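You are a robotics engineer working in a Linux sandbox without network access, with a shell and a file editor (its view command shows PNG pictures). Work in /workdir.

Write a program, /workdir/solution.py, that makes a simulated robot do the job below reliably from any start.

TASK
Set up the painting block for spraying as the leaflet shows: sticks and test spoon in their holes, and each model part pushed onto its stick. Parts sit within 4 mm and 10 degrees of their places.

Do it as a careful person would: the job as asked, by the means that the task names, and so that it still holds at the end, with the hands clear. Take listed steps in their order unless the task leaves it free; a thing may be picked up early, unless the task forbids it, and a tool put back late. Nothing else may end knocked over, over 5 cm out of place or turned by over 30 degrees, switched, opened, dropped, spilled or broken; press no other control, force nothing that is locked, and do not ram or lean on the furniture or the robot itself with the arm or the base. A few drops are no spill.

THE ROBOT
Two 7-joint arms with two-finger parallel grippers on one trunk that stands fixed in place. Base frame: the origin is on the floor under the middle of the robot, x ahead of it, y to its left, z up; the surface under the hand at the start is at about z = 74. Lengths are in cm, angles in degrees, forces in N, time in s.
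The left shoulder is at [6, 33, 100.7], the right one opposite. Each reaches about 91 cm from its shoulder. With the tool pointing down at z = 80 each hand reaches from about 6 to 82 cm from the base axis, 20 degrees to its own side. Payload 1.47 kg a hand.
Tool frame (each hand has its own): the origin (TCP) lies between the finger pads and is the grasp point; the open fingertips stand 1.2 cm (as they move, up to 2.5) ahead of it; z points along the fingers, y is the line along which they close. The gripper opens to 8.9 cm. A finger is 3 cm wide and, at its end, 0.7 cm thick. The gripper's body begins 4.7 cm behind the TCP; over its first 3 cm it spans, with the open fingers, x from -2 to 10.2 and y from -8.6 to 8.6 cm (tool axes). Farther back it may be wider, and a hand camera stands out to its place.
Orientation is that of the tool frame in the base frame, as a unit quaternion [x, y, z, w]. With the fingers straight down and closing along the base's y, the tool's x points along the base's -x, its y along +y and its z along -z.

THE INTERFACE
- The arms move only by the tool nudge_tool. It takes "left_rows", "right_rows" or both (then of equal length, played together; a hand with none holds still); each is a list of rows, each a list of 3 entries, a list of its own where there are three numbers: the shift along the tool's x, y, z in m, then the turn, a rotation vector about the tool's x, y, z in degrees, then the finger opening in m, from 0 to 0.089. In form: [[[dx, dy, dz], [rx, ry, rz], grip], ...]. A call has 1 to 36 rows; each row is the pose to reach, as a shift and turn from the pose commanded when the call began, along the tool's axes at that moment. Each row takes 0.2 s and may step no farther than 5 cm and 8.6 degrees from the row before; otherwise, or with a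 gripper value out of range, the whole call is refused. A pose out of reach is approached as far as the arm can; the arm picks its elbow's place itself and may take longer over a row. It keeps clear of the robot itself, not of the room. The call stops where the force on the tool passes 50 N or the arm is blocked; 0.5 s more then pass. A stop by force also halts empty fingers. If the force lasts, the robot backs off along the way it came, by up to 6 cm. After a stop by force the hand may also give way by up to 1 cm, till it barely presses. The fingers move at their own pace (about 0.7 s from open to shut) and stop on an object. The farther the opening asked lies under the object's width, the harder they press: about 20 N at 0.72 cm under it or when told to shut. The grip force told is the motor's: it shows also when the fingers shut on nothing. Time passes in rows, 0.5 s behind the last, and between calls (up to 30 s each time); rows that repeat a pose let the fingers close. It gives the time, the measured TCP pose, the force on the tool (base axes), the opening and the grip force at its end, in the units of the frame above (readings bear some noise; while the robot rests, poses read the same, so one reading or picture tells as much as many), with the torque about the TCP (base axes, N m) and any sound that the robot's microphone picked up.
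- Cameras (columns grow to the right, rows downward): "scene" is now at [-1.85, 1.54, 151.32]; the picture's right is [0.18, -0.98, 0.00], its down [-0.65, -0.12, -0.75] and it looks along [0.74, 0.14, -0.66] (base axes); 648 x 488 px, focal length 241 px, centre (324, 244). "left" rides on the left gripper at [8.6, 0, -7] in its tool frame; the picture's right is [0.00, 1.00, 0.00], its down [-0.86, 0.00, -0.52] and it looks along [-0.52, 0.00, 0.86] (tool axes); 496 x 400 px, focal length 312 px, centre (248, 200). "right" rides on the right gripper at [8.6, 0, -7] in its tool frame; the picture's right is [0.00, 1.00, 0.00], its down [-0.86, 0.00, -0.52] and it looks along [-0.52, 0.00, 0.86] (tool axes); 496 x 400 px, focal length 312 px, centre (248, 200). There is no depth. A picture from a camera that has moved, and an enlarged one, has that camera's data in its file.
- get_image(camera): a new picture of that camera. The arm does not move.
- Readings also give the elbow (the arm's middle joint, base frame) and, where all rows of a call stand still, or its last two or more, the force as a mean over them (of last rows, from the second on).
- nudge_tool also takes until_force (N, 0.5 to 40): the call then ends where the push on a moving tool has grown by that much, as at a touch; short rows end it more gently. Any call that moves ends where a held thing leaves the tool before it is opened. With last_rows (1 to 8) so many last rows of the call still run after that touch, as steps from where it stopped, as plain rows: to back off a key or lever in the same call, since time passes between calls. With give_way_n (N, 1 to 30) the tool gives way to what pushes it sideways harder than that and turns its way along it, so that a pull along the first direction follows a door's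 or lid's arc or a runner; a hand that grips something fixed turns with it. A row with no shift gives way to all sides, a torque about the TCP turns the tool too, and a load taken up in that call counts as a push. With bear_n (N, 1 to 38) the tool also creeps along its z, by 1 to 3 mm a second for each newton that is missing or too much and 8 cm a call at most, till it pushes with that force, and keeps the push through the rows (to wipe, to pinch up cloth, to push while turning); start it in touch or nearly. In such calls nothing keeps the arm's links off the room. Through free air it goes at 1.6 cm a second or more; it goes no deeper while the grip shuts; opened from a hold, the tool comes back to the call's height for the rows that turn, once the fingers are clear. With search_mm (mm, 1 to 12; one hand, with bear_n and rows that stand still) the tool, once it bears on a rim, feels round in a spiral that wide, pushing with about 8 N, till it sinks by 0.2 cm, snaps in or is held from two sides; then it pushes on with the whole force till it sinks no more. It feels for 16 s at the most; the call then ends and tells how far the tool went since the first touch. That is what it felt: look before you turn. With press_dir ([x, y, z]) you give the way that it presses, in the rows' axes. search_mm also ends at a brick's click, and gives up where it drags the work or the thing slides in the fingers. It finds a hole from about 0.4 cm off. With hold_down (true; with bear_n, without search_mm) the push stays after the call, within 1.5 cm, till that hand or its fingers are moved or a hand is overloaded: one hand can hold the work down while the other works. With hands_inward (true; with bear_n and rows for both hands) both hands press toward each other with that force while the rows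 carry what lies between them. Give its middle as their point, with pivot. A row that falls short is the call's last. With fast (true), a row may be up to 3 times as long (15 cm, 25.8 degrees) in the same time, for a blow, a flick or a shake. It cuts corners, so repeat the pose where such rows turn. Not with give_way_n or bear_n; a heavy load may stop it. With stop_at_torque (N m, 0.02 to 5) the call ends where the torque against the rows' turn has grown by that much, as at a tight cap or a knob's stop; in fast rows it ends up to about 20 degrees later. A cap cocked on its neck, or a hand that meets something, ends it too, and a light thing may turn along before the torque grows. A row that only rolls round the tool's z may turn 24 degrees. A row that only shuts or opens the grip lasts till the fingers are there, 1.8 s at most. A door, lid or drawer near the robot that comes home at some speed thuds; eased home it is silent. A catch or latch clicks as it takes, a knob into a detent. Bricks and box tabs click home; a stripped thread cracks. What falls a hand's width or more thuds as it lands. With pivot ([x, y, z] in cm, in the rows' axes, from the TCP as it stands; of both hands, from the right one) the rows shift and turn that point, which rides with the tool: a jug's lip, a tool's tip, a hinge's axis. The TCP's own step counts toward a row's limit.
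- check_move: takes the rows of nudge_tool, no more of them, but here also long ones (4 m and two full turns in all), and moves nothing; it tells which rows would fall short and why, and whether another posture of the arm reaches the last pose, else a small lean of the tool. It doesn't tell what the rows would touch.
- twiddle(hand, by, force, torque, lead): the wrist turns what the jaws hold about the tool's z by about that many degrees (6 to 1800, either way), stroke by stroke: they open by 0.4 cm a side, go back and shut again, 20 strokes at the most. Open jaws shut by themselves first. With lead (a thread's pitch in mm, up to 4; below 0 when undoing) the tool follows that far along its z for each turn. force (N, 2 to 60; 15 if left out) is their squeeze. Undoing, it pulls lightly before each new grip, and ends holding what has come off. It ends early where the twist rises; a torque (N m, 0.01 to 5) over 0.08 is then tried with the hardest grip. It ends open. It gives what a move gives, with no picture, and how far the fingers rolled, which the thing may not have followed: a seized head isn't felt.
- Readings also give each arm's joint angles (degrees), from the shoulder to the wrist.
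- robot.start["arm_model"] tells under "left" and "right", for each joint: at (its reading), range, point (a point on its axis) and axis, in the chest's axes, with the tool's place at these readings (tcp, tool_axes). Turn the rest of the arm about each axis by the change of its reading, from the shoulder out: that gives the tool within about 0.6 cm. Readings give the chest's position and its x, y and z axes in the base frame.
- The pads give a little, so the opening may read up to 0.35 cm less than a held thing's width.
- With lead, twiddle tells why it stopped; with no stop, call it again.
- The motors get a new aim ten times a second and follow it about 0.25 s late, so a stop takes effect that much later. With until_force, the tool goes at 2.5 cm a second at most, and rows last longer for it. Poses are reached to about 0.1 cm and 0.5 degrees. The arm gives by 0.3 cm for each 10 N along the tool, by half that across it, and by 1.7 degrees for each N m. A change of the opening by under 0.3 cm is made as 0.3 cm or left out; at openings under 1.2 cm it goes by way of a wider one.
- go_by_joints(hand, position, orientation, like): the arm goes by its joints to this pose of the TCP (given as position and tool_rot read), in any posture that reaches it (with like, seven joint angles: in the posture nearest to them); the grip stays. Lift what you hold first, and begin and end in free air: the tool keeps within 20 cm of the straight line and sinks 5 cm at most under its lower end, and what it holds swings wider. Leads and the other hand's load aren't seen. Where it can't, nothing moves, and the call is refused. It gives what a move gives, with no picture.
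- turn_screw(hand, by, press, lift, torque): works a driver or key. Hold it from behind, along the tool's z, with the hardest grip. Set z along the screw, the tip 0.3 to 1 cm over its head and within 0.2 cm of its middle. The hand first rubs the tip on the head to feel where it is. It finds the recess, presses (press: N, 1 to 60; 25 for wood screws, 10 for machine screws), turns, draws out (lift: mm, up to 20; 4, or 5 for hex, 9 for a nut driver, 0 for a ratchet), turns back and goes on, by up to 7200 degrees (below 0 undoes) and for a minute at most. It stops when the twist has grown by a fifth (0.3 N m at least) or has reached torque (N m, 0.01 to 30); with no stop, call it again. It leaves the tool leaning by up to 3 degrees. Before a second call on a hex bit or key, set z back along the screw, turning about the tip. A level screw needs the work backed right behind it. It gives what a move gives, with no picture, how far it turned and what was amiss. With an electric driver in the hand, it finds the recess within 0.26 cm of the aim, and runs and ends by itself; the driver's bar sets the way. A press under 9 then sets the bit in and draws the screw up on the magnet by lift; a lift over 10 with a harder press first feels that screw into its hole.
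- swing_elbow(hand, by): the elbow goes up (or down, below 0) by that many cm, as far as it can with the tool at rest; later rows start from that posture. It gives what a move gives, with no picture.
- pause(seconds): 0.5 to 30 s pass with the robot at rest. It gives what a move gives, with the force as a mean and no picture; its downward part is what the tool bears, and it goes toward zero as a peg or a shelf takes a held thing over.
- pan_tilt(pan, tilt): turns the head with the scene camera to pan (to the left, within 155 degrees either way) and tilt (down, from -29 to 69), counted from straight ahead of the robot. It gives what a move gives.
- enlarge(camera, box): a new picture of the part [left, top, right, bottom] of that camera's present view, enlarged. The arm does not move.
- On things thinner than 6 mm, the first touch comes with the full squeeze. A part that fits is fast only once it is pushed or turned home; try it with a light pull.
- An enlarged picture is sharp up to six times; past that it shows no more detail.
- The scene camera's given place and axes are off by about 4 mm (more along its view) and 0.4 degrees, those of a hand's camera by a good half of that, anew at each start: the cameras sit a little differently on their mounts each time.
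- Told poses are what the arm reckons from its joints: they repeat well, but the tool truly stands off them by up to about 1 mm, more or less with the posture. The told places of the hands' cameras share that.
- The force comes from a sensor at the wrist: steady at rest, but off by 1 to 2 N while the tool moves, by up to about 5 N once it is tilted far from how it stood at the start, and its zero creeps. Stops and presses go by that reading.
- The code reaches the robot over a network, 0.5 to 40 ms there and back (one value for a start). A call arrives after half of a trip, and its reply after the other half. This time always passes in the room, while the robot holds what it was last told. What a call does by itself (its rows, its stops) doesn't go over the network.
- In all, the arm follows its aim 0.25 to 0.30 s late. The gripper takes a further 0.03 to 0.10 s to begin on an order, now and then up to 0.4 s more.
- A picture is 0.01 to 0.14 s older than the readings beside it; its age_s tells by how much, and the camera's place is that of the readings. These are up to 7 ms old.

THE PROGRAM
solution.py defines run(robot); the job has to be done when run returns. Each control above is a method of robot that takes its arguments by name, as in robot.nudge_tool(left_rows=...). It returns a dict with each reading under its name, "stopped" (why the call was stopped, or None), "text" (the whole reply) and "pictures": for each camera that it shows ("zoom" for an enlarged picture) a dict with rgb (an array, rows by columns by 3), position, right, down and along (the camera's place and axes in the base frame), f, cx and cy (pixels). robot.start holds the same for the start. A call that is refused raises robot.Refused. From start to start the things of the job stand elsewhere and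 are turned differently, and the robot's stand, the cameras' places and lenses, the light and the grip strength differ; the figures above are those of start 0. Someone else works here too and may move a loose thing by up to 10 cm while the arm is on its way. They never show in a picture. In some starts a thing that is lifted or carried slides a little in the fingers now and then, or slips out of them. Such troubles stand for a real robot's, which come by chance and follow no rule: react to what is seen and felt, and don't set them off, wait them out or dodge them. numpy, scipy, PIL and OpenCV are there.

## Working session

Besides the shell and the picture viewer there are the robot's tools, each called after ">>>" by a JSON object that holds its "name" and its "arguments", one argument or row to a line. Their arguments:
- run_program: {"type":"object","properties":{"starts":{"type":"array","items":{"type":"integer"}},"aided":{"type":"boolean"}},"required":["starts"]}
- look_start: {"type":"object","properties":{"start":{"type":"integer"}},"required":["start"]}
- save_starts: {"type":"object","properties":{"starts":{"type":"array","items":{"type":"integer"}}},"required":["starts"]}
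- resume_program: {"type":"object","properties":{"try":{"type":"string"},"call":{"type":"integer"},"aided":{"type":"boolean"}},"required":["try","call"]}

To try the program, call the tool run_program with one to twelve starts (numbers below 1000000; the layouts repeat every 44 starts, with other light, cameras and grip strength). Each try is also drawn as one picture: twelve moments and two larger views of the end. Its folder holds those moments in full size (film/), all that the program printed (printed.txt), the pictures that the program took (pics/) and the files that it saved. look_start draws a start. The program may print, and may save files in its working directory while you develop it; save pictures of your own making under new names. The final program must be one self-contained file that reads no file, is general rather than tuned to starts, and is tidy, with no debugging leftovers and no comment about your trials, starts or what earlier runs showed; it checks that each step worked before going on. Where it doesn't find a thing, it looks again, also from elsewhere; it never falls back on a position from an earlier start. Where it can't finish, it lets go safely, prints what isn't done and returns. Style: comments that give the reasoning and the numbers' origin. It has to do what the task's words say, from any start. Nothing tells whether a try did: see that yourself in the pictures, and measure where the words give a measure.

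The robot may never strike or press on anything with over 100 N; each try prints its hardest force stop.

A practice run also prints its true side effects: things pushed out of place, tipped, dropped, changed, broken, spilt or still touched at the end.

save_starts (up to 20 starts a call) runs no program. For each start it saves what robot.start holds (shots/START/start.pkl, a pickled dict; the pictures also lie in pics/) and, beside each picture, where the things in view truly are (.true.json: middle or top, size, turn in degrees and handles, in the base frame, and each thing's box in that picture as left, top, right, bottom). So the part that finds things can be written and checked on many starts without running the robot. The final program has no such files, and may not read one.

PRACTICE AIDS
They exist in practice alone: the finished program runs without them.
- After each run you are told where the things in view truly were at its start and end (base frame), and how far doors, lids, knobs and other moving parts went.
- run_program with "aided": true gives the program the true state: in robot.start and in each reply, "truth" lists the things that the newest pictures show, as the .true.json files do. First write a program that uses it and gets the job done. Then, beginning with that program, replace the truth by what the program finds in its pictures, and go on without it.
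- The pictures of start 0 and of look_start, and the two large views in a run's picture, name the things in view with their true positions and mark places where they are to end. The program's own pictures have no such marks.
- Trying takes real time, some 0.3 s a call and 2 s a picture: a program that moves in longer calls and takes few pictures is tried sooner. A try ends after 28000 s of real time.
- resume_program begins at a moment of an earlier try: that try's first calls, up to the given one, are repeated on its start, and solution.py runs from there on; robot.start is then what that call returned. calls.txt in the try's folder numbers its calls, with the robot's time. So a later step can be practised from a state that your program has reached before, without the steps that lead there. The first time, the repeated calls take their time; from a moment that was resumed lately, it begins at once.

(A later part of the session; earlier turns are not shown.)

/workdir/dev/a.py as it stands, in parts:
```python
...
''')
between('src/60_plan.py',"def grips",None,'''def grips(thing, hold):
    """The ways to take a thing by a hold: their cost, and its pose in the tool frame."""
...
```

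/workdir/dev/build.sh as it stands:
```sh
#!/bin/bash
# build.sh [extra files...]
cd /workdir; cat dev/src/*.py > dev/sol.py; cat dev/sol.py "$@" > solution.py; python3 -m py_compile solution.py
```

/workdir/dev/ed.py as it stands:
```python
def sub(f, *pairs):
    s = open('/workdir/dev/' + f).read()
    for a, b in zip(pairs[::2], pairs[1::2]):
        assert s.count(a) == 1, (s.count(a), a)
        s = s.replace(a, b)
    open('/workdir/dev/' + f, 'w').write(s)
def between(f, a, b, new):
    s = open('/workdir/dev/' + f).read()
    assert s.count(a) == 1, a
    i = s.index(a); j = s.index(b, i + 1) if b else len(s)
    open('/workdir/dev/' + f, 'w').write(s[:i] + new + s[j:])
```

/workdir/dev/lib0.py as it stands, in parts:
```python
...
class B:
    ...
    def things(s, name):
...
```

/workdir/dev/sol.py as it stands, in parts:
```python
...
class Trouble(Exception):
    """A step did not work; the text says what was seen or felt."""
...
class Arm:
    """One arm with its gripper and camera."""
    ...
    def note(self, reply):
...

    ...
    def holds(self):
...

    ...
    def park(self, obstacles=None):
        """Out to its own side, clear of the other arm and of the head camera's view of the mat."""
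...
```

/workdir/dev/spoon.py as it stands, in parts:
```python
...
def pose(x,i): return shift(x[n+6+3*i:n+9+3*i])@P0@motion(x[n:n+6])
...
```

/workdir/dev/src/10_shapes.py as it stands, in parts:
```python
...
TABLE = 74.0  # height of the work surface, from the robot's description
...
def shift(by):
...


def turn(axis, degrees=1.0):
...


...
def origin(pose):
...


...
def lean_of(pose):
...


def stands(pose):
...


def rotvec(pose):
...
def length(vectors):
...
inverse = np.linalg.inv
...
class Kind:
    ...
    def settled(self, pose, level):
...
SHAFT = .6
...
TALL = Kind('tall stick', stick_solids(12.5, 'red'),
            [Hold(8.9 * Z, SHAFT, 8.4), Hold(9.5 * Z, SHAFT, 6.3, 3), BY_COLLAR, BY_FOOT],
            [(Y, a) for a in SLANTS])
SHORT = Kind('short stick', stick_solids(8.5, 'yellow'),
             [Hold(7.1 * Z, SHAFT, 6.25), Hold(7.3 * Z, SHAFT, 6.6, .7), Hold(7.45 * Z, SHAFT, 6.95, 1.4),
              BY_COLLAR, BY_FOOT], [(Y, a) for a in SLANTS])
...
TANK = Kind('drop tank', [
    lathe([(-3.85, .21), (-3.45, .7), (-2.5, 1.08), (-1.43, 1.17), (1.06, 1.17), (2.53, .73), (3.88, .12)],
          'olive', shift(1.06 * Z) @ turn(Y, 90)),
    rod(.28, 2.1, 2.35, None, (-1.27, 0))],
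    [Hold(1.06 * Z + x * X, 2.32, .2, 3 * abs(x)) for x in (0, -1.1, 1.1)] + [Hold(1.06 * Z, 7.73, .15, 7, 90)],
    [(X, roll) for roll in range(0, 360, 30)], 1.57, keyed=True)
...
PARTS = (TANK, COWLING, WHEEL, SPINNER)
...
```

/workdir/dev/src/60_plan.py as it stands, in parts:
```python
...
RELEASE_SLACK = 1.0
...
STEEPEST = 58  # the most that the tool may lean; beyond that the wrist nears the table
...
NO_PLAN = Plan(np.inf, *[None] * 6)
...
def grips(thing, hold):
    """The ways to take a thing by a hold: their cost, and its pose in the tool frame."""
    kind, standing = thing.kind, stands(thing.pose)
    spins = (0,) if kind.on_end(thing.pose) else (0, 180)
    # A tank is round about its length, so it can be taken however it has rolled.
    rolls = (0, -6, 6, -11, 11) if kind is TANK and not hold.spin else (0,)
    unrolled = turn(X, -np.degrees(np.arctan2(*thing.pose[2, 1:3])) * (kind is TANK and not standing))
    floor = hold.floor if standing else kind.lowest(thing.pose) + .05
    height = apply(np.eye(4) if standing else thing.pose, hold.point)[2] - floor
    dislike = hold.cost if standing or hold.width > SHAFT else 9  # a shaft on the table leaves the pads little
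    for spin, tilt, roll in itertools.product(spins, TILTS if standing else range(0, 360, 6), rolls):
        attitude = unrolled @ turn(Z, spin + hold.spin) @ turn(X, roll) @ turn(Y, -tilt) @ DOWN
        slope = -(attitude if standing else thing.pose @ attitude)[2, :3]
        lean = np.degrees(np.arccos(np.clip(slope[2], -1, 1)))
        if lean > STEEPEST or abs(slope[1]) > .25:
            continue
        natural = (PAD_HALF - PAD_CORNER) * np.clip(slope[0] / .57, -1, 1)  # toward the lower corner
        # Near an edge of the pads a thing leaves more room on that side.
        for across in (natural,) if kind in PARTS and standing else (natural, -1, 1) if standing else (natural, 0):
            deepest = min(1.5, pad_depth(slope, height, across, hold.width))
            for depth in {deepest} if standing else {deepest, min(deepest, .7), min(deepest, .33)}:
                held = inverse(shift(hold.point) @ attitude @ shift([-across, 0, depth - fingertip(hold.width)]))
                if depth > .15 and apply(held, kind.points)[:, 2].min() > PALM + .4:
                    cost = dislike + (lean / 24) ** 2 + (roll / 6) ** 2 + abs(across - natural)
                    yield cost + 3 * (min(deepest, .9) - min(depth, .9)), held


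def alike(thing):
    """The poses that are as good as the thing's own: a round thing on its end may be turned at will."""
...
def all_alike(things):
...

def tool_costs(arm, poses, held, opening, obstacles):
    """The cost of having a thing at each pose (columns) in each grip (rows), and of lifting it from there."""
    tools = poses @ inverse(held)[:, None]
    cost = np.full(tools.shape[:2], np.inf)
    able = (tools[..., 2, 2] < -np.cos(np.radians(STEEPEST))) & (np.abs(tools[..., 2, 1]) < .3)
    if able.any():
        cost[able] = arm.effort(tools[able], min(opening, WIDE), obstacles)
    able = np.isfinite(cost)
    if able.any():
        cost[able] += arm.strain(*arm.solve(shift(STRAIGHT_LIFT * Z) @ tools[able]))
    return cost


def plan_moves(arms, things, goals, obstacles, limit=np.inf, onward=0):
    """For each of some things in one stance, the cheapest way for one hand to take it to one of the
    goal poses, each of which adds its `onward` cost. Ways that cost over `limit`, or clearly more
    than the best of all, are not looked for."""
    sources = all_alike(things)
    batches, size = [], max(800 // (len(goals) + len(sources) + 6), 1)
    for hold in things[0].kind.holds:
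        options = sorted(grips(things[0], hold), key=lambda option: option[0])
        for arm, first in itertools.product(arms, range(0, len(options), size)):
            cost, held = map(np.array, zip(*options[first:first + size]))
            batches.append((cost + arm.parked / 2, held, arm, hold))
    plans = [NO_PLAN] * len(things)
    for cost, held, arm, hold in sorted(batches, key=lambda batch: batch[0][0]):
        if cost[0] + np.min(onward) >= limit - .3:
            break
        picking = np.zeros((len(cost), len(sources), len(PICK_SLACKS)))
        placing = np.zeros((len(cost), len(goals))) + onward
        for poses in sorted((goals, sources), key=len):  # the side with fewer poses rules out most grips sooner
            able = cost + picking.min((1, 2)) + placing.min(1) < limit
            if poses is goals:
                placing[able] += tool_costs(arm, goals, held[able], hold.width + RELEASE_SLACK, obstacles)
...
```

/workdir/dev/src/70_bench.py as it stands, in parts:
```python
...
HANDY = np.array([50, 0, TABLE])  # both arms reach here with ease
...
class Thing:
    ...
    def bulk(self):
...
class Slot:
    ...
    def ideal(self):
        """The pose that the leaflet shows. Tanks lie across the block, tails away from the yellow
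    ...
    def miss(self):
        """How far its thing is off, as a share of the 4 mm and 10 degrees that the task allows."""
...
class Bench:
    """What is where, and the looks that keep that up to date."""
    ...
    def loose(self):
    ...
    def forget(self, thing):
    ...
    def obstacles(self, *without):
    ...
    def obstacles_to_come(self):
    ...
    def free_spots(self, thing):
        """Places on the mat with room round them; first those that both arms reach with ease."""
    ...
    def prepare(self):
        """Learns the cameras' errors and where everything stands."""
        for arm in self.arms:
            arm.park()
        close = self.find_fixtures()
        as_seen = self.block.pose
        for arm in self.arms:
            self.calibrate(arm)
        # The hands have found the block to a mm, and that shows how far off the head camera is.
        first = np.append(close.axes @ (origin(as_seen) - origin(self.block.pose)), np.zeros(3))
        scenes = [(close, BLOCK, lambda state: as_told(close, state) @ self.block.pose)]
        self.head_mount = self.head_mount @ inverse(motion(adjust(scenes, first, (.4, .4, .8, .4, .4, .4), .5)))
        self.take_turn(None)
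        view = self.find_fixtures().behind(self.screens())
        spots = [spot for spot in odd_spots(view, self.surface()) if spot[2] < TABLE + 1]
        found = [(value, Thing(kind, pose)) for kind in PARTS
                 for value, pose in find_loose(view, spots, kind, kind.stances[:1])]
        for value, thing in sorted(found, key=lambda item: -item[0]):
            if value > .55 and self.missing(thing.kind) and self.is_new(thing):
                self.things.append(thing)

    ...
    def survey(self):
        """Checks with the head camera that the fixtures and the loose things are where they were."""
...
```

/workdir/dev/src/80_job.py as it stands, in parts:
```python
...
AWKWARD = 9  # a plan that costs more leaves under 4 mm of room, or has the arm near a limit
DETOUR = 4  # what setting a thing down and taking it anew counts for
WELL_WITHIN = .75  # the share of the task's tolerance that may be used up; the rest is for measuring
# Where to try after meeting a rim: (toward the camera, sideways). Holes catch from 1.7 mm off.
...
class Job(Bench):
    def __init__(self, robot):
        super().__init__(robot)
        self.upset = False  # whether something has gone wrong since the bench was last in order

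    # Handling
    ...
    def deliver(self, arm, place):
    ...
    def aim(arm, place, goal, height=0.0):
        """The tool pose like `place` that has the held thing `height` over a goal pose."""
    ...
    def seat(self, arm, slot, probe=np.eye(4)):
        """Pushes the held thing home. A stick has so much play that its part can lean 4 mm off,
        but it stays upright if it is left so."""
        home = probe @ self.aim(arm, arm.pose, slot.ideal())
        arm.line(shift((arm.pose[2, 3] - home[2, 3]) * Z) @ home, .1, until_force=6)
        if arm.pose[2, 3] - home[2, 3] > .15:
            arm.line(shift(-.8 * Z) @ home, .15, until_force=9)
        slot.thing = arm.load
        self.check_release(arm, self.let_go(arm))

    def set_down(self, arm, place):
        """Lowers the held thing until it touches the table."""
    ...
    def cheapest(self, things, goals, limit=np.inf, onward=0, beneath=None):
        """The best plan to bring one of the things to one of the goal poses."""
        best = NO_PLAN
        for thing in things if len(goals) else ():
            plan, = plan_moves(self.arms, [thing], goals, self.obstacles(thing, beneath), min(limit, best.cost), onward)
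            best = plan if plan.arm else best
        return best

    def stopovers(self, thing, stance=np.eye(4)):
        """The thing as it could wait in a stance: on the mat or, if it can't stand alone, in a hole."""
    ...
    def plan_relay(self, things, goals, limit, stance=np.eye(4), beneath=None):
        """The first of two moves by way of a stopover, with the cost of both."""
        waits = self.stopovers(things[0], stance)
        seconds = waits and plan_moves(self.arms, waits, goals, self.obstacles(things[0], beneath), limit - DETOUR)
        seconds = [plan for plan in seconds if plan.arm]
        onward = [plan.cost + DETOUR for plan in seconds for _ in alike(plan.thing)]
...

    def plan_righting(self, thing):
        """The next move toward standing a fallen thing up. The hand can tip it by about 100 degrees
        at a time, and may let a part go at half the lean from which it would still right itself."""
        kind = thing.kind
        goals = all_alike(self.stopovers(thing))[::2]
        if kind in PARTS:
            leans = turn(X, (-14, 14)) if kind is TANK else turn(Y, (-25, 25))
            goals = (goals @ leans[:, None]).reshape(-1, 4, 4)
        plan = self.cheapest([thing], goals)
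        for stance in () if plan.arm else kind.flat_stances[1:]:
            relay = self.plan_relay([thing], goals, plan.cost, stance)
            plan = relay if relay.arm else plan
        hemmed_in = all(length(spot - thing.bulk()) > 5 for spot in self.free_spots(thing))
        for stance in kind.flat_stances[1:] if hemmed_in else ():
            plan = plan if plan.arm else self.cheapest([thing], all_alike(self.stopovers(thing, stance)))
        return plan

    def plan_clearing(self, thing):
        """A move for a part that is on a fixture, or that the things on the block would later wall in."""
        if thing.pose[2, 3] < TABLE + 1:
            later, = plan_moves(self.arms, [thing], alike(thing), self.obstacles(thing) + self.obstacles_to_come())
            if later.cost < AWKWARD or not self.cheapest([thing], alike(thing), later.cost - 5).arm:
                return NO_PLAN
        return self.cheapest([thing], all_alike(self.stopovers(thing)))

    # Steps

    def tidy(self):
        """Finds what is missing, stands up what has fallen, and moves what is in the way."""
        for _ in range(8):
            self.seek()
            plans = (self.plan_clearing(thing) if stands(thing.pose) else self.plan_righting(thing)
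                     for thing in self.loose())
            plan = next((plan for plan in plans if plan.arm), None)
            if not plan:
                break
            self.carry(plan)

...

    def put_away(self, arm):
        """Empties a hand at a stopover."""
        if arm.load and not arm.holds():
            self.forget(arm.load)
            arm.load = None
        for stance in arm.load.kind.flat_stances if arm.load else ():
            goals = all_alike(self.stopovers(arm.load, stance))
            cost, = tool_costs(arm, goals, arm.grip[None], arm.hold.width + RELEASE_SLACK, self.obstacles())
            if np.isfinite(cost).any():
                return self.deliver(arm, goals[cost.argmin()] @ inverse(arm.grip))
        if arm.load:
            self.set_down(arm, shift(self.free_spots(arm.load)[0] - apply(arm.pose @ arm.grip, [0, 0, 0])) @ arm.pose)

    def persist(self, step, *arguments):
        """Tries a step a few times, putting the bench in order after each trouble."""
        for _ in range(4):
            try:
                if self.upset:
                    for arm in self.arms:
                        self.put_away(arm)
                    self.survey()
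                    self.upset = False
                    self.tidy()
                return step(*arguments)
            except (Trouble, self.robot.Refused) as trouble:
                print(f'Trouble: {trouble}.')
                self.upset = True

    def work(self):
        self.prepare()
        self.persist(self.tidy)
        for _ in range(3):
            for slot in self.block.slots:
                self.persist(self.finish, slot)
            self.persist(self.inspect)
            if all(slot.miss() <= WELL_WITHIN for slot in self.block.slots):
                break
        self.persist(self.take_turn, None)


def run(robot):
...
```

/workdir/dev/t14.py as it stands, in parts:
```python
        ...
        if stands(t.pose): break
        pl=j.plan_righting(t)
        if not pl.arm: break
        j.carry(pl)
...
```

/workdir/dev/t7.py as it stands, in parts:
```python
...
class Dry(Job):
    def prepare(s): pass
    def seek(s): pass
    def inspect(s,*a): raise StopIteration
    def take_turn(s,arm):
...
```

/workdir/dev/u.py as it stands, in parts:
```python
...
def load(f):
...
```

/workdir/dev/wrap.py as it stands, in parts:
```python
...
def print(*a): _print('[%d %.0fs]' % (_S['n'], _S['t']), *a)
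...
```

```bash
cd /workdir/dev; python3 - <<'EOF'
from ed import *
sub('src/80_job.py', "WELL_WITHIN = .75 ", "WELL_WITHIN = .85 ",
'''        self.upset = False  # whether something has gone wrong since the bench was last in order
''', '''        self.prepared = False
        self.sure = False  # whether all has gone as planned since the bench was last looked over
''',
'''        """Pushes the held thing home. A stick has so much play that its part can lean 4 mm off,
        but it stays upright if it is left so."""
        home = probe @ self.aim(arm, arm.pose, slot.ideal())
''', '''        """Pushes the held thing home. A stick has so much play that its part can lean nearly 4 mm
        off, so it is drawn upright, and a third farther because it lags in the socket."""
        home = probe @ self.aim(arm, arm.pose, slot.ideal())
        home[:2, 3] += (home[:2, 3] - arm.pose[:2, 3]) / 3
''')
between('src/80_job.py', "    def plan_righting(self, thing):", "    def plan_clearing(", '''    def plan_righting(self, thing):
        """Yields moves toward standing a fallen thing up, the most direct first. The hand can tip it by about
        100 degrees at a time, and may let a part go at half the lean from which it would right itself."""
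        kind = thing.kind
        goals, stances = all_alike(self.stopovers(thing))[::2], kind.flat_stances[1:]
        if kind in PARTS:
            leans = turn(X, (-14, 14)) if kind is TANK else turn(Y, (-25, 25))
            goals = (goals @ leans[:, None]).reshape(-1, 4, 4)
        yield self.cheapest([thing], goals)
        as_it_lies = [kind.settled(shift(-thing.bulk()) @ thing.pose, 0)] if kind in PARTS else []
        for stance in as_it_lies + stances:
            yield self.plan_relay([thing], goals, np.inf, stance)
        if all(length(spot - thing.bulk()) > 5 for spot in self.free_spots(thing)):
            for stance in as_it_lies:
                yield self.cheapest([thing], all_alike(self.stopovers(thing, stance)))
        for other in self.loose():
            if stands(other.pose) and length(other.bulk() - thing.bulk()) < 7:
                yield self.cheapest([other], all_alike(self.stopovers(other)))

''')
between('src/80_job.py', "    def plan_clearing(", "    # Steps", '''    def plan_clearing(self, thing):
        """Yields a move for a part that is on a fixture, or that the things on the block would later wall in."""
        if thing.pose[2, 3] < TABLE + 1:
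            later, = plan_moves(self.arms, [thing], alike(thing), self.obstacles(thing) + self.obstacles_to_come())
            if later.cost < AWKWARD or not self.cheapest([thing], alike(thing), later.cost - 5).arm:
                return
        yield self.cheapest([thing], all_alike(self.stopovers(thing)))

''')
sub('src/80_job.py', '''            plans = (self.plan_clearing(thing) if stands(thing.pose) else self.plan_righting(thing)
                     for thing in self.loose())
            plan = next((plan for plan in plans if plan.arm), None)
''', '''            ways = [self.plan_clearing(thing) if stands(thing.pose) else self.plan_righting(thing)
                    for thing in self.loose()]
            plan = next((plan for plan in itertools.chain(*ways) if plan.arm), None)
''')
between('src/80_job.py', "    def put_away(", None, '''    def put_away(self, arm):
        """Empties a hand: at a stopover or, failing that, straight down onto a free spot."""
        if arm.load and not arm.holds():
            self.forget(arm.load)
            arm.load = None
        if not arm.load:
            return
        for stance in arm.load.kind.flat_stances:
            goals = all_alike(self.stopovers(arm.load, stance))
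            cost, = tool_costs(arm, goals, arm.grip[None], arm.hold.width + RELEASE_SLACK, self.obstacles())
            if np.isfinite(cost).any():
                return self.deliver(arm, goals[cost.argmin()] @ inverse(arm.grip))
        held = Thing(arm.load.kind, arm.pose @ arm.grip)
        spot, *_ = self.free_spots(arm.load) + [HANDY]
        self.set_down(arm, held.kind.settled(shift(spot - held.bulk()) @ held.pose, TABLE) @ inverse(arm.grip))

    def restore(self):
        for arm in self.arms:
            self.put_away(arm)
        if self.prepared:
            self.survey()
        else:
            self.prepare()
        self.prepared = self.sure = True
        self.tidy()

    def persist(self, step, *arguments):
        """Tries a step a few times, putting the bench in order after each trouble."""
        for _ in range(5):
            try:
                if not self.sure:
                    self.restore()
                return step(*arguments)
            except (Trouble, self.robot.Refused) as trouble:
                print(f'Trouble: {trouble}.')
                self.sure = False
        if not self.prepared:
            raise Trouble('the work could not be found')

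    def work(self):
        for _ in range(3):
            for slot in self.block.slots:
                self.persist(self.finish, slot)
            self.persist(self.inspect)
            if all(slot.miss() <= WELL_WITHIN for slot in self.block.slots):
                break

    def withdraw(self):
        """Leaves the hands empty and clear, however the work went."""
        for arm in self.arms * 2:
            try:
                self.put_away(arm)
                arm.park(self.obstacles() if self.prepared else None)
            except (Trouble, self.robot.Refused) as trouble:
                print(f'Trouble: {trouble}.')


def run(robot):
    job = Job(robot)
    try:
        job.work()
    except Trouble as trouble:
        print(f'Giving up: {trouble}.')
    finally:
        job.withdraw()
    undone = [str(slot) for slot in job.block.slots if slot.miss() > 1]
    print('Not in place: ' + ', '.join(undone) + '.' if undone else 'Everything is in its place.')
''')
sub('t14.py', "pl=j.plan_righting(t)\n        if not pl.arm: break", "pl=next((p for p in j.plan_righting(t) if p.arm),None)\n        if not pl: break")
EOF
./build.sh dev/wrap.py
export OMP_NUM_THREADS=1; (timeout 500 python3 t14.py 3 16 tank > /tmp/o1 2>&1 &) ; python3 t15.py 018_start1 018_start8 018_start10 018_start19;  timeout 420 python3 t14.py 4 30 stick spoon > /tmp/o2 2>&1; cat /tmp/o1 /tmp/o2
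```

```text
018_start1 100 [60.1 16.4 74. ]
  drop tank [('0.73', 71.5, -12.2), ('0.71', 80.8, -13.0)]
  cowling [('0.75', 54.7, -8.8), ('0.72', 70.5, -4.2), ('0.48', 50.5, 24.0), ('0.40', 45.0, -12.5)]
  wheel [('0.85', 50.9, 24.2), ('0.83', 45.4, -12.4), ('0.34', 50.9, 44.7)]
  spinner [('0.71', 51.6, -1.3), ('0.71', 45.5, 6.0), ('0.47', 55.3, -8.4), ('0.44', 70.8, -4.9), ('0.44', 50.2, 44.3)]
018_start8 98 [59.9  6.2 74. ]
  drop tank [('0.77', 82.1, -22.6), ('0.76', 51.9, -2.1), ('0.35', 42.8, -31.9), ('0.04', 42.8, -33.6), ('0.03', 67.9, 31.7)]
  cowling [('0.75', 57.0, 13.1), ('0.74', 54.5, -15.6), ('0.42', 62.0, -17.2), ('0.41', 42.4, 5.6), ('0.33', 75.7, 24.3)]
  wheel [('0.82', 42.7, 5.8), ('0.81', 62.6, -17.2)]
  spinner [('0.70', 46.1, 26.1), ('0.68', 53.3, 21.0), ('0.54', 80.8, 26.1), ('0.49', 55.2, -15.3), ('0.46', 57.6, 13.7)]
018_start10 98 [64.7  0.8 74. ]
  drop tank [('0.74', 78.5, -22.2), ('0.70', 80.5, -7.3), ('0.23', 47.8, -36.2)]
  cowling [('0.75', 62.0, -29.2), ('0.74', 60.2, -21.4), ('0.44', 54.1, -3.1), ('0.43', 50.7, -13.0)]
  wheel [('0.82', 54.6, -2.8), ('0.81', 51.2, -12.7)]
  spinner [('0.69', 53.1, 2.7), ('0.69', 67.9, -17.0), ('0.52', 62.8, -28.9), ('0.48', 60.9, -21.0)]
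018_start19 96 [59.7 11.2 74. ]
  drop tank [('0.73', 68.1, -16.6), ('0.73', 73.8, 0.2), ('0.28', 66.1, 32.5)]
  cowling [('0.73', 46.3, 1.5), ('0.73', 74.4, 23.8), ('0.44', 44.5, 17.4)]
  wheel [('0.84', 44.9, 17.3), ('0.83', 61.0, -18.0)]
  spinner [('0.73', 45.8, -8.5), ('0.69', 75.2, 16.0), ('0.46', 75.4, 23.6), ('0.43', 80.6, -7.6), ('0.43', 47.2, 1.4)]
OK   018_start19 398 drop tank [ 54. -18.] lean 90 gap 3.1 RELAY-dr@90:17l-6 RELAY-dr@14:13l-42h3 t57
OK   018_start1 179 drop tank [75. -9.] lean 60 gap 3.2 RELAY-dr@14:14l-36h3 t12
OK   018_start8 197 drop tank [57. -6.] lean 150 gap 3.4 RELAY-dr@150:1r12 RELAY-dr@90:26l24h3 RELAY-dr@14:12r30h3 t166
OK   018_start19 296 drop tank [ 44. -19.] lean 30 gap 3.3 RELAY-dr@14:2l-0 t2
FAIL 018_start1 129 drop tank [75.  3.] lean 180 gap 1.5 RELAY-dr@180:4r-36 t181
OK   018_start1 179 drop tank [65. -6.] lean 30 gap 0.9 RELAY-dr@14:2l-6 t2
OK   018_start19 220 drop tank [ 50. -14.] lean 120 gap 1.9 RELAY-dr@90:33l-30h3 RELAY-dr@14:12l30h3 t50
OK   018_start10 356 short stick [54. 28.] lean 93 gap 2.2 sh4:20l39h1 t24
OK   018_start10 133 tall stick [53. 23.] lean 86 gap 2.1 ta4:11l32 t11
OK   018_start10 133 tall stick [52. 14.] lean 93 gap 0.1 RELAY-ta@90:29l-27h3 RELAY-ta4:10l-36h2 t36
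OK   018_start19 30 tall stick [71. 12.] lean 86 gap 1.4 RELAY-ta@90:29l-10h2 RELAY-ta2:11r36h2 t60
OK   018_start1 104 tall stick [56. 28.] lean 93 gap 0.6 RELAY-ta1:15l-39h2 t7
OK   018_start19 49 tall stick [60. 40.] lean 93 gap 0.2 RELAY-ta4:22l-57h1 t7
OK   018_start10 329 test spoon [59. 12.] lean 90 gap 0.8 RELAY-te@90:22l-0h3 te1:7r-36h3 t8
FAIL 018_start10 133 tall stick [78.  4.] lean 93 gap 0.4 t22
FAIL 018_start8 344 short stick [75. 17.] lean 93 gap 1.2 t81
OK   018_start10 356 short stick [60. 35.] lean 86 gap 4.7 RELAY-sh4:22l32h3 t15
OK   018_start1 54 tall stick [49. 46.] lean 93 gap 0.1 RELAY-ta@90:27l21h3 RELAY-ta3:10l-36h2 t36
OK   018_start8 30 tall stick [75. 26.] lean 86 gap 2.2 RELAY-ta@90:24l4h2 ta1:12r-36 t28
OK   018_start8 30 tall stick [62. 10.] lean 86 gap 0.7 RELAY-ta@90:24r-4h3 RELAY-ta1:10r-36h2 t24
OK   018_start8 289 short stick [59. 38.] lean 86 gap 2.6 RELAY-sh4:10l32h3 t5
OK   018_start10 302 test spoon [56. -5.] lean 90 gap 1.9 te1:7r-36h3 t0
OK   018_start10 31 tall stick [59.  6.] lean 86 gap 2.1 RELAY-ta@90:27l-2h1 RELAY-ta2:11r36h2 t29
OK   018_start19 94 tall stick [45. 28.] lean 93 gap 0.0 ta2:15r-39 t6
OK   018_start1 104 tall stick [47. 23.] lean 86 gap 1.4 RELAY-ta2:13l-32 t6
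```

```bash
cd /workdir/dev; python3 - <<'EOF'
from ed import *
between('src/80_job.py', "        kind = thing.kind\n        goals, stances = all_alike", "        for other in self.loose():", '''        kind, lean = thing.kind, lean_of(thing.pose)
        stages, resting = [all_alike(self.stopovers(thing))[::2]], kind.flat_stances[1:]
        if kind in PARTS:
            leans = turn(X, (-14, 14)) if kind is TANK else turn(Y, (-25, 25))
            stages = [(stages[0] @ leans[:, None]).reshape(-1, 4, 4)] if lean < 135 else []
            stages.append(all_alike([wait for stance in kind.stances[1:] if 50 < lean - lean_of(stance) < 100
                                     for wait in self.stopovers(thing, stance)]))
            resting = [kind.settled(shift(-thing.bulk()) @ thing.pose, 0)]
        for goals in stages:
            yield self.cheapest([thing], goals)
        for goals, stance in itertools.product(stages, resting):
            yield self.plan_relay([thing], goals, np.inf, stance)
''')
sub('src/80_job.py', "for thing in things if len(goals) else ():", "for thing in things:",
"seconds = waits and plan_moves(", "seconds = plan_moves(")
sub('src/60_plan.py', "    sources = all_alike(things)\n", "    sources, plans = all_alike(things), [NO_PLAN] * len(things)\n    if not len(sources) or not len(goals):\n        return plans\n",
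"    plans = [NO_PLAN] * len(things)\n    for cost", "    for cost", "> SHAFT else 9 ", "> SHAFT else 12 ")
sub('src/70_bench.py', "if value > .55 and", "if value > .6 and")
sub('t7.py', "    def prepare(s): pass\n", "    def prepare(s): pass\n    def survey(s): pass\n")
EOF
cat > drop.py <<'EOF'

# ======================= development: injected drops
_D = dict(rows=None, rng=None, done=Counter(), p=.5, n=0)
_g0 = Job.grasp
def _grasp(self, plan):
    _g0(self, plan)
    if _D['rng'] is None: _D['rng'] = np.random.default_rng(int(abs(self.mat[1]) * 10) + _SEED)
    k = plan.thing.kind; _D['rows'] = None
    fresh = not getattr(plan.thing, 'fell', False)
    if fresh and _D['done'][k] < 1 + (k in (TALL, SHORT)) * 0 and _D['rng'].random() < (.35 if k in (TALL, SHORT) else .6):
        _D['done'][k] += 1; _D['rows'] = int(_D['rng'].integers(7, 24))
Job.grasp = _grasp
_e0 = Bench.examine
def _ex(self, guess):
    old = list(self.things); _e0(self, guess)
    for t in self.things:
        if t not in old: t.fell = True
Bench.examine = _ex
_p0 = Arm.play
def _play(self, poses, until_force=None):
    if self.load and _D['rows'] is not None:
        k = _D['rows']
        if k < len(poses):
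            _D['rows'] = None
            part = np.array(list(poses[:k + 3]) + [poses[:k + 3][-1]] * 2)
            steps = inverse(self.pose) @ part
            if length(rotvec(steps)).max() < 150 and len(part) <= 36:
                print('INJECT DROP', self.load.kind.name, origin(poses[k]))
                rows = [[(origin(s) / 100).tolist(), rotvec(s).tolist(), 0.0 if i < k else min(self.width + .8, 8.88) / 100] for i, s in enumerate(steps)]
                self.note(self.robot.nudge_tool(**{self.side + '_rows': rows}))
                return _p0(self, np.array([self.pose] * 2))
        else: _D['rows'] -= len(poses)
    return _p0(self, poses, until_force)
Arm.play = _play
_SEED = 0
EOF
./build.sh dev/wrap.py dev/drop.py; export OMP_NUM_THREADS=1; (timeout 300 python3 t14.py 3 16 tank > /tmp/o1 2>&1 &) ; timeout 200 python3 t14.py 4 30 cowl wheel spinn > /tmp/o2 2>&1; timeout 100 python3 t7.py 6; cat /tmp/o1 /tmp/o2
```

```text
6 ta1:0l-0 ta2:0l-5 ta3:0l-10 ta4:1l-15 dr1:0l-0 co1:0l-5 dr2:14r-56h1 te1:2r-26 sh1:2r-10 sh2:1r-20 sh3:2l-5 sh4:1l-10 wh1:0l-5 sp1:1l-5 wh2:1r-5 sp2:1r-5 t26
OK   018_start19 398 drop tank [ 54. -18.] lean 90 gap 3.1 RELAY-dr@90:17l-6 RELAY-dr@14:13l-42h3 t78
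OK   018_start1 179 drop tank [75. -9.] lean 60 gap 3.2 RELAY-dr@14:14l-36h3 t12
OK   018_start10 557 spinner [ 70. -17.] lean 108 gap 3.2 RELAY-sp@25:10r36 t6
OK   018_start10 460 wheel [57.  4.] lean 90 gap 1.3 RELAY-wh@90:12l-12 RELAY-wh@25:7l24 t38
OK   018_start19 193 cowling [69. 27.] lean 180 gap 6.2 RELAY-co@90:8l-54 RELAY-co@25:7r30 t10
OK   018_start10 557 spinner [ 59. -13.] lean 90 gap 3.5 RELAY-sp@25:7l-42 t6
OK   018_start1 154 cowling [64. -6.] lean 180 gap 6.1 RELAY-co@90:7l-54 RELAY-co@25:8r12 t10
OK   018_start10 536 spinner [ 62. -16.] lean 90 gap 3.0 RELAY-sp@25:11r12 t5
OK   018_start8 473 spinner [54. 13.] lean 108 gap 6.3 RELAY-sp@25:10r-48 t6
OK   018_start19 193 cowling [76. 16.] lean 180 gap 2.4 RELAY-co@90:17l-54 RELAY-co@25:7r30 t10
OK   018_start10 510 wheel [50. -7.] lean 90 gap 11.9 RELAY-wh@25:7l24 t7
OK   018_start19 193 cowling [70. 29.] lean 180 gap 6.9 RELAY-co@90:8l-54 RELAY-co@25:7r30 t10
FAIL 018_start10 204 cowling [78. -5.] lean 90 gap 1.4 t27
OK   018_start8 447 wheel [57. -9.] lean 180 gap 5.3 RELAY-wh@90:9l-54 RELAY-wh@25:8l24 t11
OK   018_start8 473 spinner [62. 16.] lean 90 gap 1.4 RELAY-sp@90:25l-36 RELAY-sp@25:7l36 t35
```

```bash
cd /workdir/dev; python3 - <<'EOF'
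from ed import *
sub('src/60_plan.py', '''def tool_costs(''', '''def points_down(tools):
    """Which tool poses lean no more than STEEPEST and have the two pads about level with each other."""
    return (tools[..., 2, 2] < -np.cos(np.radians(STEEPEST))) & (np.abs(tools[..., 2, 1]) < .3)


def tool_costs(''',
"    able = (tools[..., 2, 2] < -np.cos(np.radians(STEEPEST))) & (np.abs(tools[..., 2, 1]) < .3)\n", "    able = points_down(tools)\n",
"        options = sorted(grips(things[0], hold), key=lambda option: option[0])\n",
"        options = [(cost, held) for cost, held in grips(things[0], hold) if points_down(goals @ inverse(held)).any()]\n        options.sort(key=lambda option: option[0])\n")
EOF
./build.sh dev/wrap.py dev/drop.py; export OMP_NUM_THREADS=1; (timeout 200 python3 t14.py 3 16 tank > /tmp/o1 2>&1 &) ; timeout 200 python3 t14.py 5 30 tank > /tmp/o2 2>&1; cat /tmp/o1 /tmp/o2
```

```text
OK   018_start19 398 drop tank [ 54. -18.] lean 90 gap 3.1 RELAY-dr@90:17l-6 RELAY-dr@14:13l-42h3 t14
OK   018_start1 179 drop tank [75. -9.] lean 60 gap 3.2 RELAY-dr@14:14l-36h3 t1
OK   018_start8 197 drop tank [57. -6.] lean 150 gap 3.4 RELAY-dr@150:14r12 RELAY-dr@90:10r24h3 RELAY-dr@14:14l24h3 t27
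OK   018_start19 296 drop tank [ 44. -19.] lean 30 gap 3.3 RELAY-dr@14:2l-0 t2
OK   018_start1 129 drop tank [75.  3.] lean 180 gap 1.5 RELAY-dr@180:17r24 RELAY-dr@120:10l24h3 RELAY-dr@60:11r12h3 RELAY-dr@14:10l18h3 t44
OK   018_start1 179 drop tank [65. -6.] lean 30 gap 0.9 RELAY-dr@14:2l-6 t2
OK   018_start19 220 drop tank [ 50. -14.] lean 120 gap 1.9 RELAY-dr@60:19l-36h3 RELAY-dr@14:10l12h3 t6
FAIL 018_start10 228 drop tank [81. -7.] lean 60 gap 1.0 t15
OK   018_start8 145 drop tank [ 72. -20.] lean 120 gap 4.8 RELAY-dr@60:23r-24h3 RELAY-dr@14:9r-18h3 t4
OK   018_start10 158 drop tank [ 78. -12.] lean 150 gap 0.6 RELAY-dr@150:17r-18 RELAY-dr@90:10l24h3 RELAY-dr@14:14r24h3 t19
OK   018_start10 228 drop tank [ 81. -25.] lean 30 gap 5.5 RELAY-dr@14:3r-12 t2
OK   018_start19 322 drop tank [ 53. -13.] lean 60 gap 4.7 RELAY-dr@14:9l-18h3 t2
OK   018_start1 129 drop tank [75. -2.] lean 90 gap 0.8 RELAY-dr@90:23r-24h2 RELAY-dr@14:13l30h3 t11
OK   018_start10 158 drop tank [48.  4.] lean 30 gap 0.4 RELAY-dr@14:2l-0 t2
OK   018_start1 179 drop tank [74. -7.] lean 180 gap 1.3 RELAY-dr@120:11l-30h3 RELAY-dr@60:11l18h3 RELAY-dr@14:9l6h3 t8
OK   018_start1 179 drop tank [77. -8.] lean 30 gap 2.6 RELAY-dr@14:3r-18 t2
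OK   018_start10 248 drop tank [50. 14.] lean 90 gap 6.2 RELAY-dr@14:16r18h3 t1
OK   018_start10 158 drop tank [57. 11.] lean 120 gap 1.6 RELAY-dr@120:14l-0 RELAY-dr@60:10l18h3 RELAY-dr@14:9r18h3 t29
OK   018_start10 248 drop tank [54. 17.] lean 60 gap 1.8 RELAY-dr@14:17r-6h3 t3
OK   018_start19 426 drop tank [ 44. -21.] lean 90 gap 2.3 RELAY-dr@14:14r30h3 t2
OK   018_start19 398 drop tank [ 66. -17.] lean 30 gap 2.1 RELAY-dr@14:8r6 t13
OK   018_start8 197 drop tank [ 62. -12.] lean 150 gap 0.5 RELAY-dr@150:23r24 RELAY-dr@90:10r24h3 RELAY-dr@14:14l24h3 t43
OK   018_start1 179 drop tank [ 77. -17.] lean 30 gap 0.4 RELAY-dr@14:12r-42h1 t7
OK   018_start1 129 drop tank [73.  3.] lean 180 gap 0.7 RELAY-dr@180:17r18 RELAY-dr@120:10l24h3 RELAY-dr@60:11r12h3 RELAY-dr@14:10l18h3 t37
FAIL 018_start10 158 drop tank [79.  2.] lean 150 gap 3.0 t22
OK   018_start1 129 drop tank [75.  4.] lean 90 gap 0.9 RELAY-dr@90:20r-30 RELAY-dr@14:13l30h3 t9
OK   018_start8 145 drop tank [ 71. -13.] lean 60 gap 0.4 RELAY-dr@14:15r-42h3 t1
OK   018_start10 248 drop tank [51.  8.] lean 30 gap 3.1 RELAY-dr@14:2r0 t2
OK   018_start19 373 drop tank [ 43. -21.] lean 60 gap 3.0 RELAY-dr@14:12l-6h3 t2
OK   018_start10 248 drop tank [55. 14.] lean 120 gap 0.2 RELAY-dr@120:14l6 RELAY-dr@60:10r24h3 RELAY-dr@14:9r6h3 t18
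```

>>> {"name": "run_program", "arguments": {
  "starts": [0,3,5,13],
  "aided": true
}}

```text
start 0: the program ran to its end; ended at 7003 s after 1848 calls; force stops 0; side effects: none; picture: runs/019_start0/film.png
truly, at the start (base frame, cm): painting block middle [64.5, 20.2, 75.8], turned 107.0 degrees; short painting stick middle [55.5, 46.5, 78.8], turned -86.0 degrees; model wheel middle [55.3, -9.6, 74.7], turned 68.0 degrees; short painting stick middle [55.8, 42.3, 78.9], turned -86.0 degrees; model spinner middle [47.8, 21.3, 75.4], turned 28.0 degrees; short painting stick middle [56.1, 38.0, 78.9], turned -86.0 degrees; model wheel middle [47.3, 11.7, 74.7], turned 152.0 degrees; model spinner middle [63.0, -2.7, 75.4], turned -75.0 degrees; tall painting stick middle [60.3, 38.2, 80.8], turned -86.0 degrees; primed drop tank middle [51.4, 0.3, 75.1], turned -80.0 degrees; tall painting stick middle [64.0, 47.1, 80.8], turned -86.0 degrees; round cowling middle [51.1, 30.1, 75.1], turned 172.0 degrees; tall painting stick middle [64.3, 42.8, 80.8], turned -86.0 degrees; primed drop tank middle [71.1, 0.5, 75.1], turned -107.0 degrees; tall painting stick middle [64.6, 38.5, 80.8], turned -86.0 degrees; round cowling middle [77.5, -6.0, 75.1], turned 0.0 degrees
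truly, at the end (base frame, cm): painting block middle [64.5, 20.2, 75.8], turned 107.0 degrees; model wheel middle [66.8, 22.7, 82.8], turned 25.0 degrees; short painting stick middle [70.4, 11.5, 79.0], turned 28.0 degrees; model spinner middle [47.8, 21.3, 75.4], turned 28.0 degrees; model wheel middle [70.5, 11.5, 82.8], turned 35.0 degrees; short painting stick middle [66.9, 22.7, 79.0], turned -162.0 degrees; model spinner middle [68.5, 17.0, 83.2], turned 85.0 degrees; tall painting stick middle [61.3, 20.9, 81.0], turned 108.0 degrees; primed drop tank middle [61.3, 21.0, 86.9], turned -162.0 degrees; tall painting stick middle [59.5, 26.4, 81.0], turned -143.0 degrees; round cowling middle [63.1, 15.2, 86.9], turned 111.0 degrees; tall painting stick middle [64.8, 9.7, 81.0], turned 3.0 degrees; primed drop tank middle [65.0, 9.6, 86.9], turned -155.0 degrees; tall painting stick middle [63.0, 15.3, 81.0], turned -146.0 degrees; round cowling middle [67.8, 11.4, 78.7], turned 106.0 degrees; test spoon middle [61.1, 31.0, 80.5], turned 108.0 degrees
                                                                                                                                                                                                                                                                                                                                                                                                                                                                                                                                                                                                                                                                                                                                                                                                                                                                                                                                                                                                                                                                                                                                                                                                                                                                                                                                                                           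                                                                                                                                                                                                                                                                                                                                                                                                                                                                                                                                                                                                                                                                                                                                                                                                                                                                                                                                                                                                                                                                                                                                                                                
real 11392 cpu 5004 calls 1848 pics 732

start 3: the program ran to its end; ended at 1657 s after 720 calls; force stops 0; side effects: none; picture: runs/019_start3/film.png
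truly, at the start (base frame, cm): painting block middle [63.4, 17.7, 75.8], turned -90.0 degrees; short painting stick middle [55.4, 42.4, 78.8], turned -90.0 degrees; model wheel middle [52.4, 16.8, 74.7], turned 164.0 degrees; short painting stick middle [55.4, 38.2, 78.9], turned -90.0 degrees; model spinner middle [47.1, -10.2, 75.4], turned 153.0 degrees; short painting stick middle [55.4, 33.9, 78.9], turned -90.0 degrees; model wheel middle [45.4, 18.2, 74.7], turned -59.0 degrees; short painting stick middle [59.7, 42.5, 78.9], turned -90.0 degrees; model spinner middle [73.3, 12.0, 75.4], turned -100.0 degrees; tall painting stick middle [59.6, 33.8, 80.8], turned -90.0 degrees; primed drop tank middle [48.4, 1.6, 75.1], turned -76.0 degrees; tall painting stick middle [63.9, 42.4, 80.8], turned -90.0 degrees; round cowling middle [49.8, 10.9, 75.1], turned 88.0 degrees; tall painting stick middle [63.9, 38.1, 80.8], turned -90.0 degrees; primed drop tank middle [78.0, -12.6, 75.1], turned -28.0 degrees; tall painting stick middle [63.9, 33.8, 80.8], turned -90.0 degrees
truly, at the end (base frame, cm): painting block middle [63.4, 17.7, 75.8], turned -90.0 degrees; short painting stick middle [60.4, 16.2, 79.0], turned -50.0 degrees; model wheel middle [60.5, 27.9, 82.8], turned -68.0 degrees; short painting stick middle [60.5, 21.9, 79.0], turned 42.0 degrees; model spinner middle [60.6, 21.9, 83.2], turned -68.0 degrees; short painting stick middle [60.5, 27.8, 79.0], turned -178.0 degrees; model wheel middle [54.6, 28.7, 74.7], turned -21.0 degrees; short painting stick middle [60.4, 10.3, 79.0], turned -169.0 degrees; model spinner middle [60.6, 10.2, 83.2], turned 61.0 degrees; tall painting stick middle [66.4, 16.1, 81.0], turned -89.0 degrees; primed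 drop tank middle [66.5, 27.6, 86.9], turned -1.0 degrees; tall painting stick middle [66.3, 10.3, 81.0], turned 159.0 degrees; round cowling middle [55.6, 8.3, 76.0], turned 107.0 degrees; tall painting stick middle [66.4, 27.6, 81.0], turned -92.0 degrees; primed drop tank middle [66.4, 16.2, 86.9], turned 0.0 degrees; tall painting stick middle [66.4, 22.0, 81.0], turned 18.0 degrees
                                                                                                                                                                                                                                                                                                                                                                                                                                                                                                                                                                                                                                                                                                                                                                                                                                                                                                                                                                                                                                                                                                                                                                                                                                                                                                                                                                                                                                                                                                                                                                                                                                                                                                                                                                                                                                                                                                                                                                                                                                                                                          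                                                                                                                                                                                                                                                                                                                                                                                                                                                                    
real 2983 cpu 789 calls 720 pics 236

start 5: the program ran to its end; ended at 2459 s after 940 calls; force stops 0; side effects: sp short2 on the floor; picture: runs/019_start5/film.png
truly, at the start (base frame, cm): painting block middle [75.0, 19.9, 75.8], turned -87.0 degrees; short painting stick middle [56.0, 42.2, 78.8], turned -88.0 degrees; model wheel middle [62.1, 10.3, 74.7], turned 158.0 degrees; short painting stick middle [56.2, 38.0, 78.9], turned -88.0 degrees; model spinner middle [58.2, -0.7, 75.4], turned 41.0 degrees; short painting stick middle [56.3, 33.7, 78.9], turned -88.0 degrees; model wheel middle [52.8, 6.7, 74.7], turned -125.0 degrees; short painting stick middle [60.3, 42.4, 78.9], turned -88.0 degrees; model spinner middle [54.1, 15.8, 75.4], turned -18.0 degrees; tall painting stick middle [60.6, 33.7, 80.8], turned -88.0 degrees; primed drop tank middle [79.7, -5.3, 75.1], turned 177.0 degrees; tall painting stick middle [64.6, 42.5, 80.8], turned -88.0 degrees; round cowling middle [64.0, 4.0, 75.1], turned -73.0 degrees; tall painting stick middle [64.7, 38.2, 80.8], turned -88.0 degrees; primed drop tank middle [72.5, 0.2, 75.1], turned 20.0 degrees; tall painting stick middle [64.9, 33.9, 80.8], turned -88.0 degrees
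truly, at the end (base frame, cm): painting block middle [75.0, 19.9, 75.8], turned -87.0 degrees; short painting stick middle [71.5, 29.9, 79.0], turned -39.0 degrees; model wheel middle [72.0, 18.2, 82.8], turned -14.0 degrees; short painting stick middle [72.0, 18.2, 79.0], turned -99.0 degrees; model spinner middle [71.8, 24.1, 83.2], turned 172.0 degrees; short painting stick middle [23.7, 46.3, 0.7], turned -127.0 degrees; model wheel middle [71.6, 30.0, 82.8], turned 3.0 degrees; short painting stick middle [71.8, 24.0, 79.0], turned -175.0 degrees; model spinner middle [54.1, 15.8, 75.4], turned -18.0 degrees; tall painting stick middle [78.3, 12.6, 81.0], turned -37.0 degrees; primed drop tank middle [77.3, 30.2, 86.9], turned 3.0 degrees; tall painting stick middle [77.3, 30.2, 81.0], turned 169.0 degrees; round cowling middle [78.3, 12.5, 86.9], turned -3.0 degrees; tall painting stick middle [77.7, 24.4, 81.0], turned -37.0 degrees; primed drop tank middle [77.8, 18.6, 86.9], turned 3.0 degrees; tall painting stick middle [77.9, 18.5, 81.0], turned -128.0 degrees
                                                                                                                                                                                                                                                                                                                                                                                                                                                                                                                                                                                                                                                                                                                                                                                                                                                                                                                                                                                                                                                                                                                                                                                                                                                                                                                                                           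                                                                                                                                                                                                                                                                                                                                                                                                                                                                                                                                                                                                                                                                                                                                                                                                                                                                                                                                                                                                                                                                                                                                                                                                  
real 4287 cpu 1373 calls 940 pics 327

start 13: the program ran to its end; ended at 1695 s after 742 calls; force stops 0; side effects: none; picture: runs/019_start13/film.png
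truly, at the start (base frame, cm): painting block middle [65.2, 10.9, 75.8], turned -88.0 degrees; short painting stick middle [52.6, 35.9, 78.8], turned -88.0 degrees; model wheel middle [48.0, 10.1, 74.7], turned 121.0 degrees; short painting stick middle [52.8, 31.7, 78.9], turned -88.0 degrees; model spinner middle [62.8, -5.6, 75.4], turned -171.0 degrees; short painting stick middle [52.9, 27.4, 78.9], turned -88.0 degrees; model wheel middle [74.0, -19.4, 74.7], turned 14.0 degrees; short painting stick middle [56.9, 36.1, 78.9], turned -88.0 degrees; model spinner middle [45.0, -3.0, 75.4], turned 95.0 degrees; tall painting stick middle [57.2, 27.4, 80.8], turned -88.0 degrees; primed drop tank middle [59.3, -14.0, 75.1], turned -59.0 degrees; tall painting stick middle [61.2, 36.2, 80.8], turned -88.0 degrees; round cowling middle [44.5, -14.6, 75.1], turned 100.0 degrees; tall painting stick middle [61.3, 31.9, 80.8], turned -88.0 degrees; primed drop tank middle [73.1, -9.1, 75.1], turned 86.0 degrees; tall painting stick middle [61.5, 27.6, 80.8], turned -88.0 degrees
truly, at the end (base frame, cm): painting block middle [65.2, 10.9, 75.8], turned -88.0 degrees; short painting stick middle [62.3, 9.1, 79.0], turned -39.0 degrees; model wheel middle [61.7, 20.9, 82.8], turned -113.0 degrees; short painting stick middle [62.0, 15.0, 79.0], turned 1.0 degrees; model spinner middle [62.5, 3.3, 83.2], turned 127.0 degrees; short painting stick middle [61.7, 20.8, 79.0], turned -140.0 degrees; model wheel middle [62.3, 9.1, 82.8], turned 88.0 degrees; short painting stick middle [62.5, 3.3, 79.0], turned 31.0 degrees; model spinner middle [62.0, 15.0, 83.2], turned -134.0 degrees; tall painting stick middle [67.9, 15.3, 81.0], turned -89.0 degrees; primed drop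 tank middle [67.5, 21.1, 86.9], turned 2.0 degrees; tall painting stick middle [68.1, 9.3, 81.0], turned 161.0 degrees; round cowling middle [67.8, 15.4, 86.9], turned -4.0 degrees; tall painting stick middle [68.4, 3.7, 81.0], turned -115.0 degrees; primed drop tank middle [68.1, 9.1, 86.9], turned 2.0 degrees; tall painting stick middle [67.6, 21.1, 81.0], turned 21.0 degrees
                                                                                                                                                                                                                                                                                                                                                                                                                                                                                                                                                                                                                                                                                                                                                                                                                                                                                                                                                                                                                                                                                                                                                                                                                                                                                                                                                                                                                                                                                                                                                                                                                                                                                                                                                                                                                                                                                                                                                                                                                                                                                                  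                                                                                                                                                                                                                                                                                                                                                                                                                                                           
real 3286 cpu 1021 calls 742 pics 232
```

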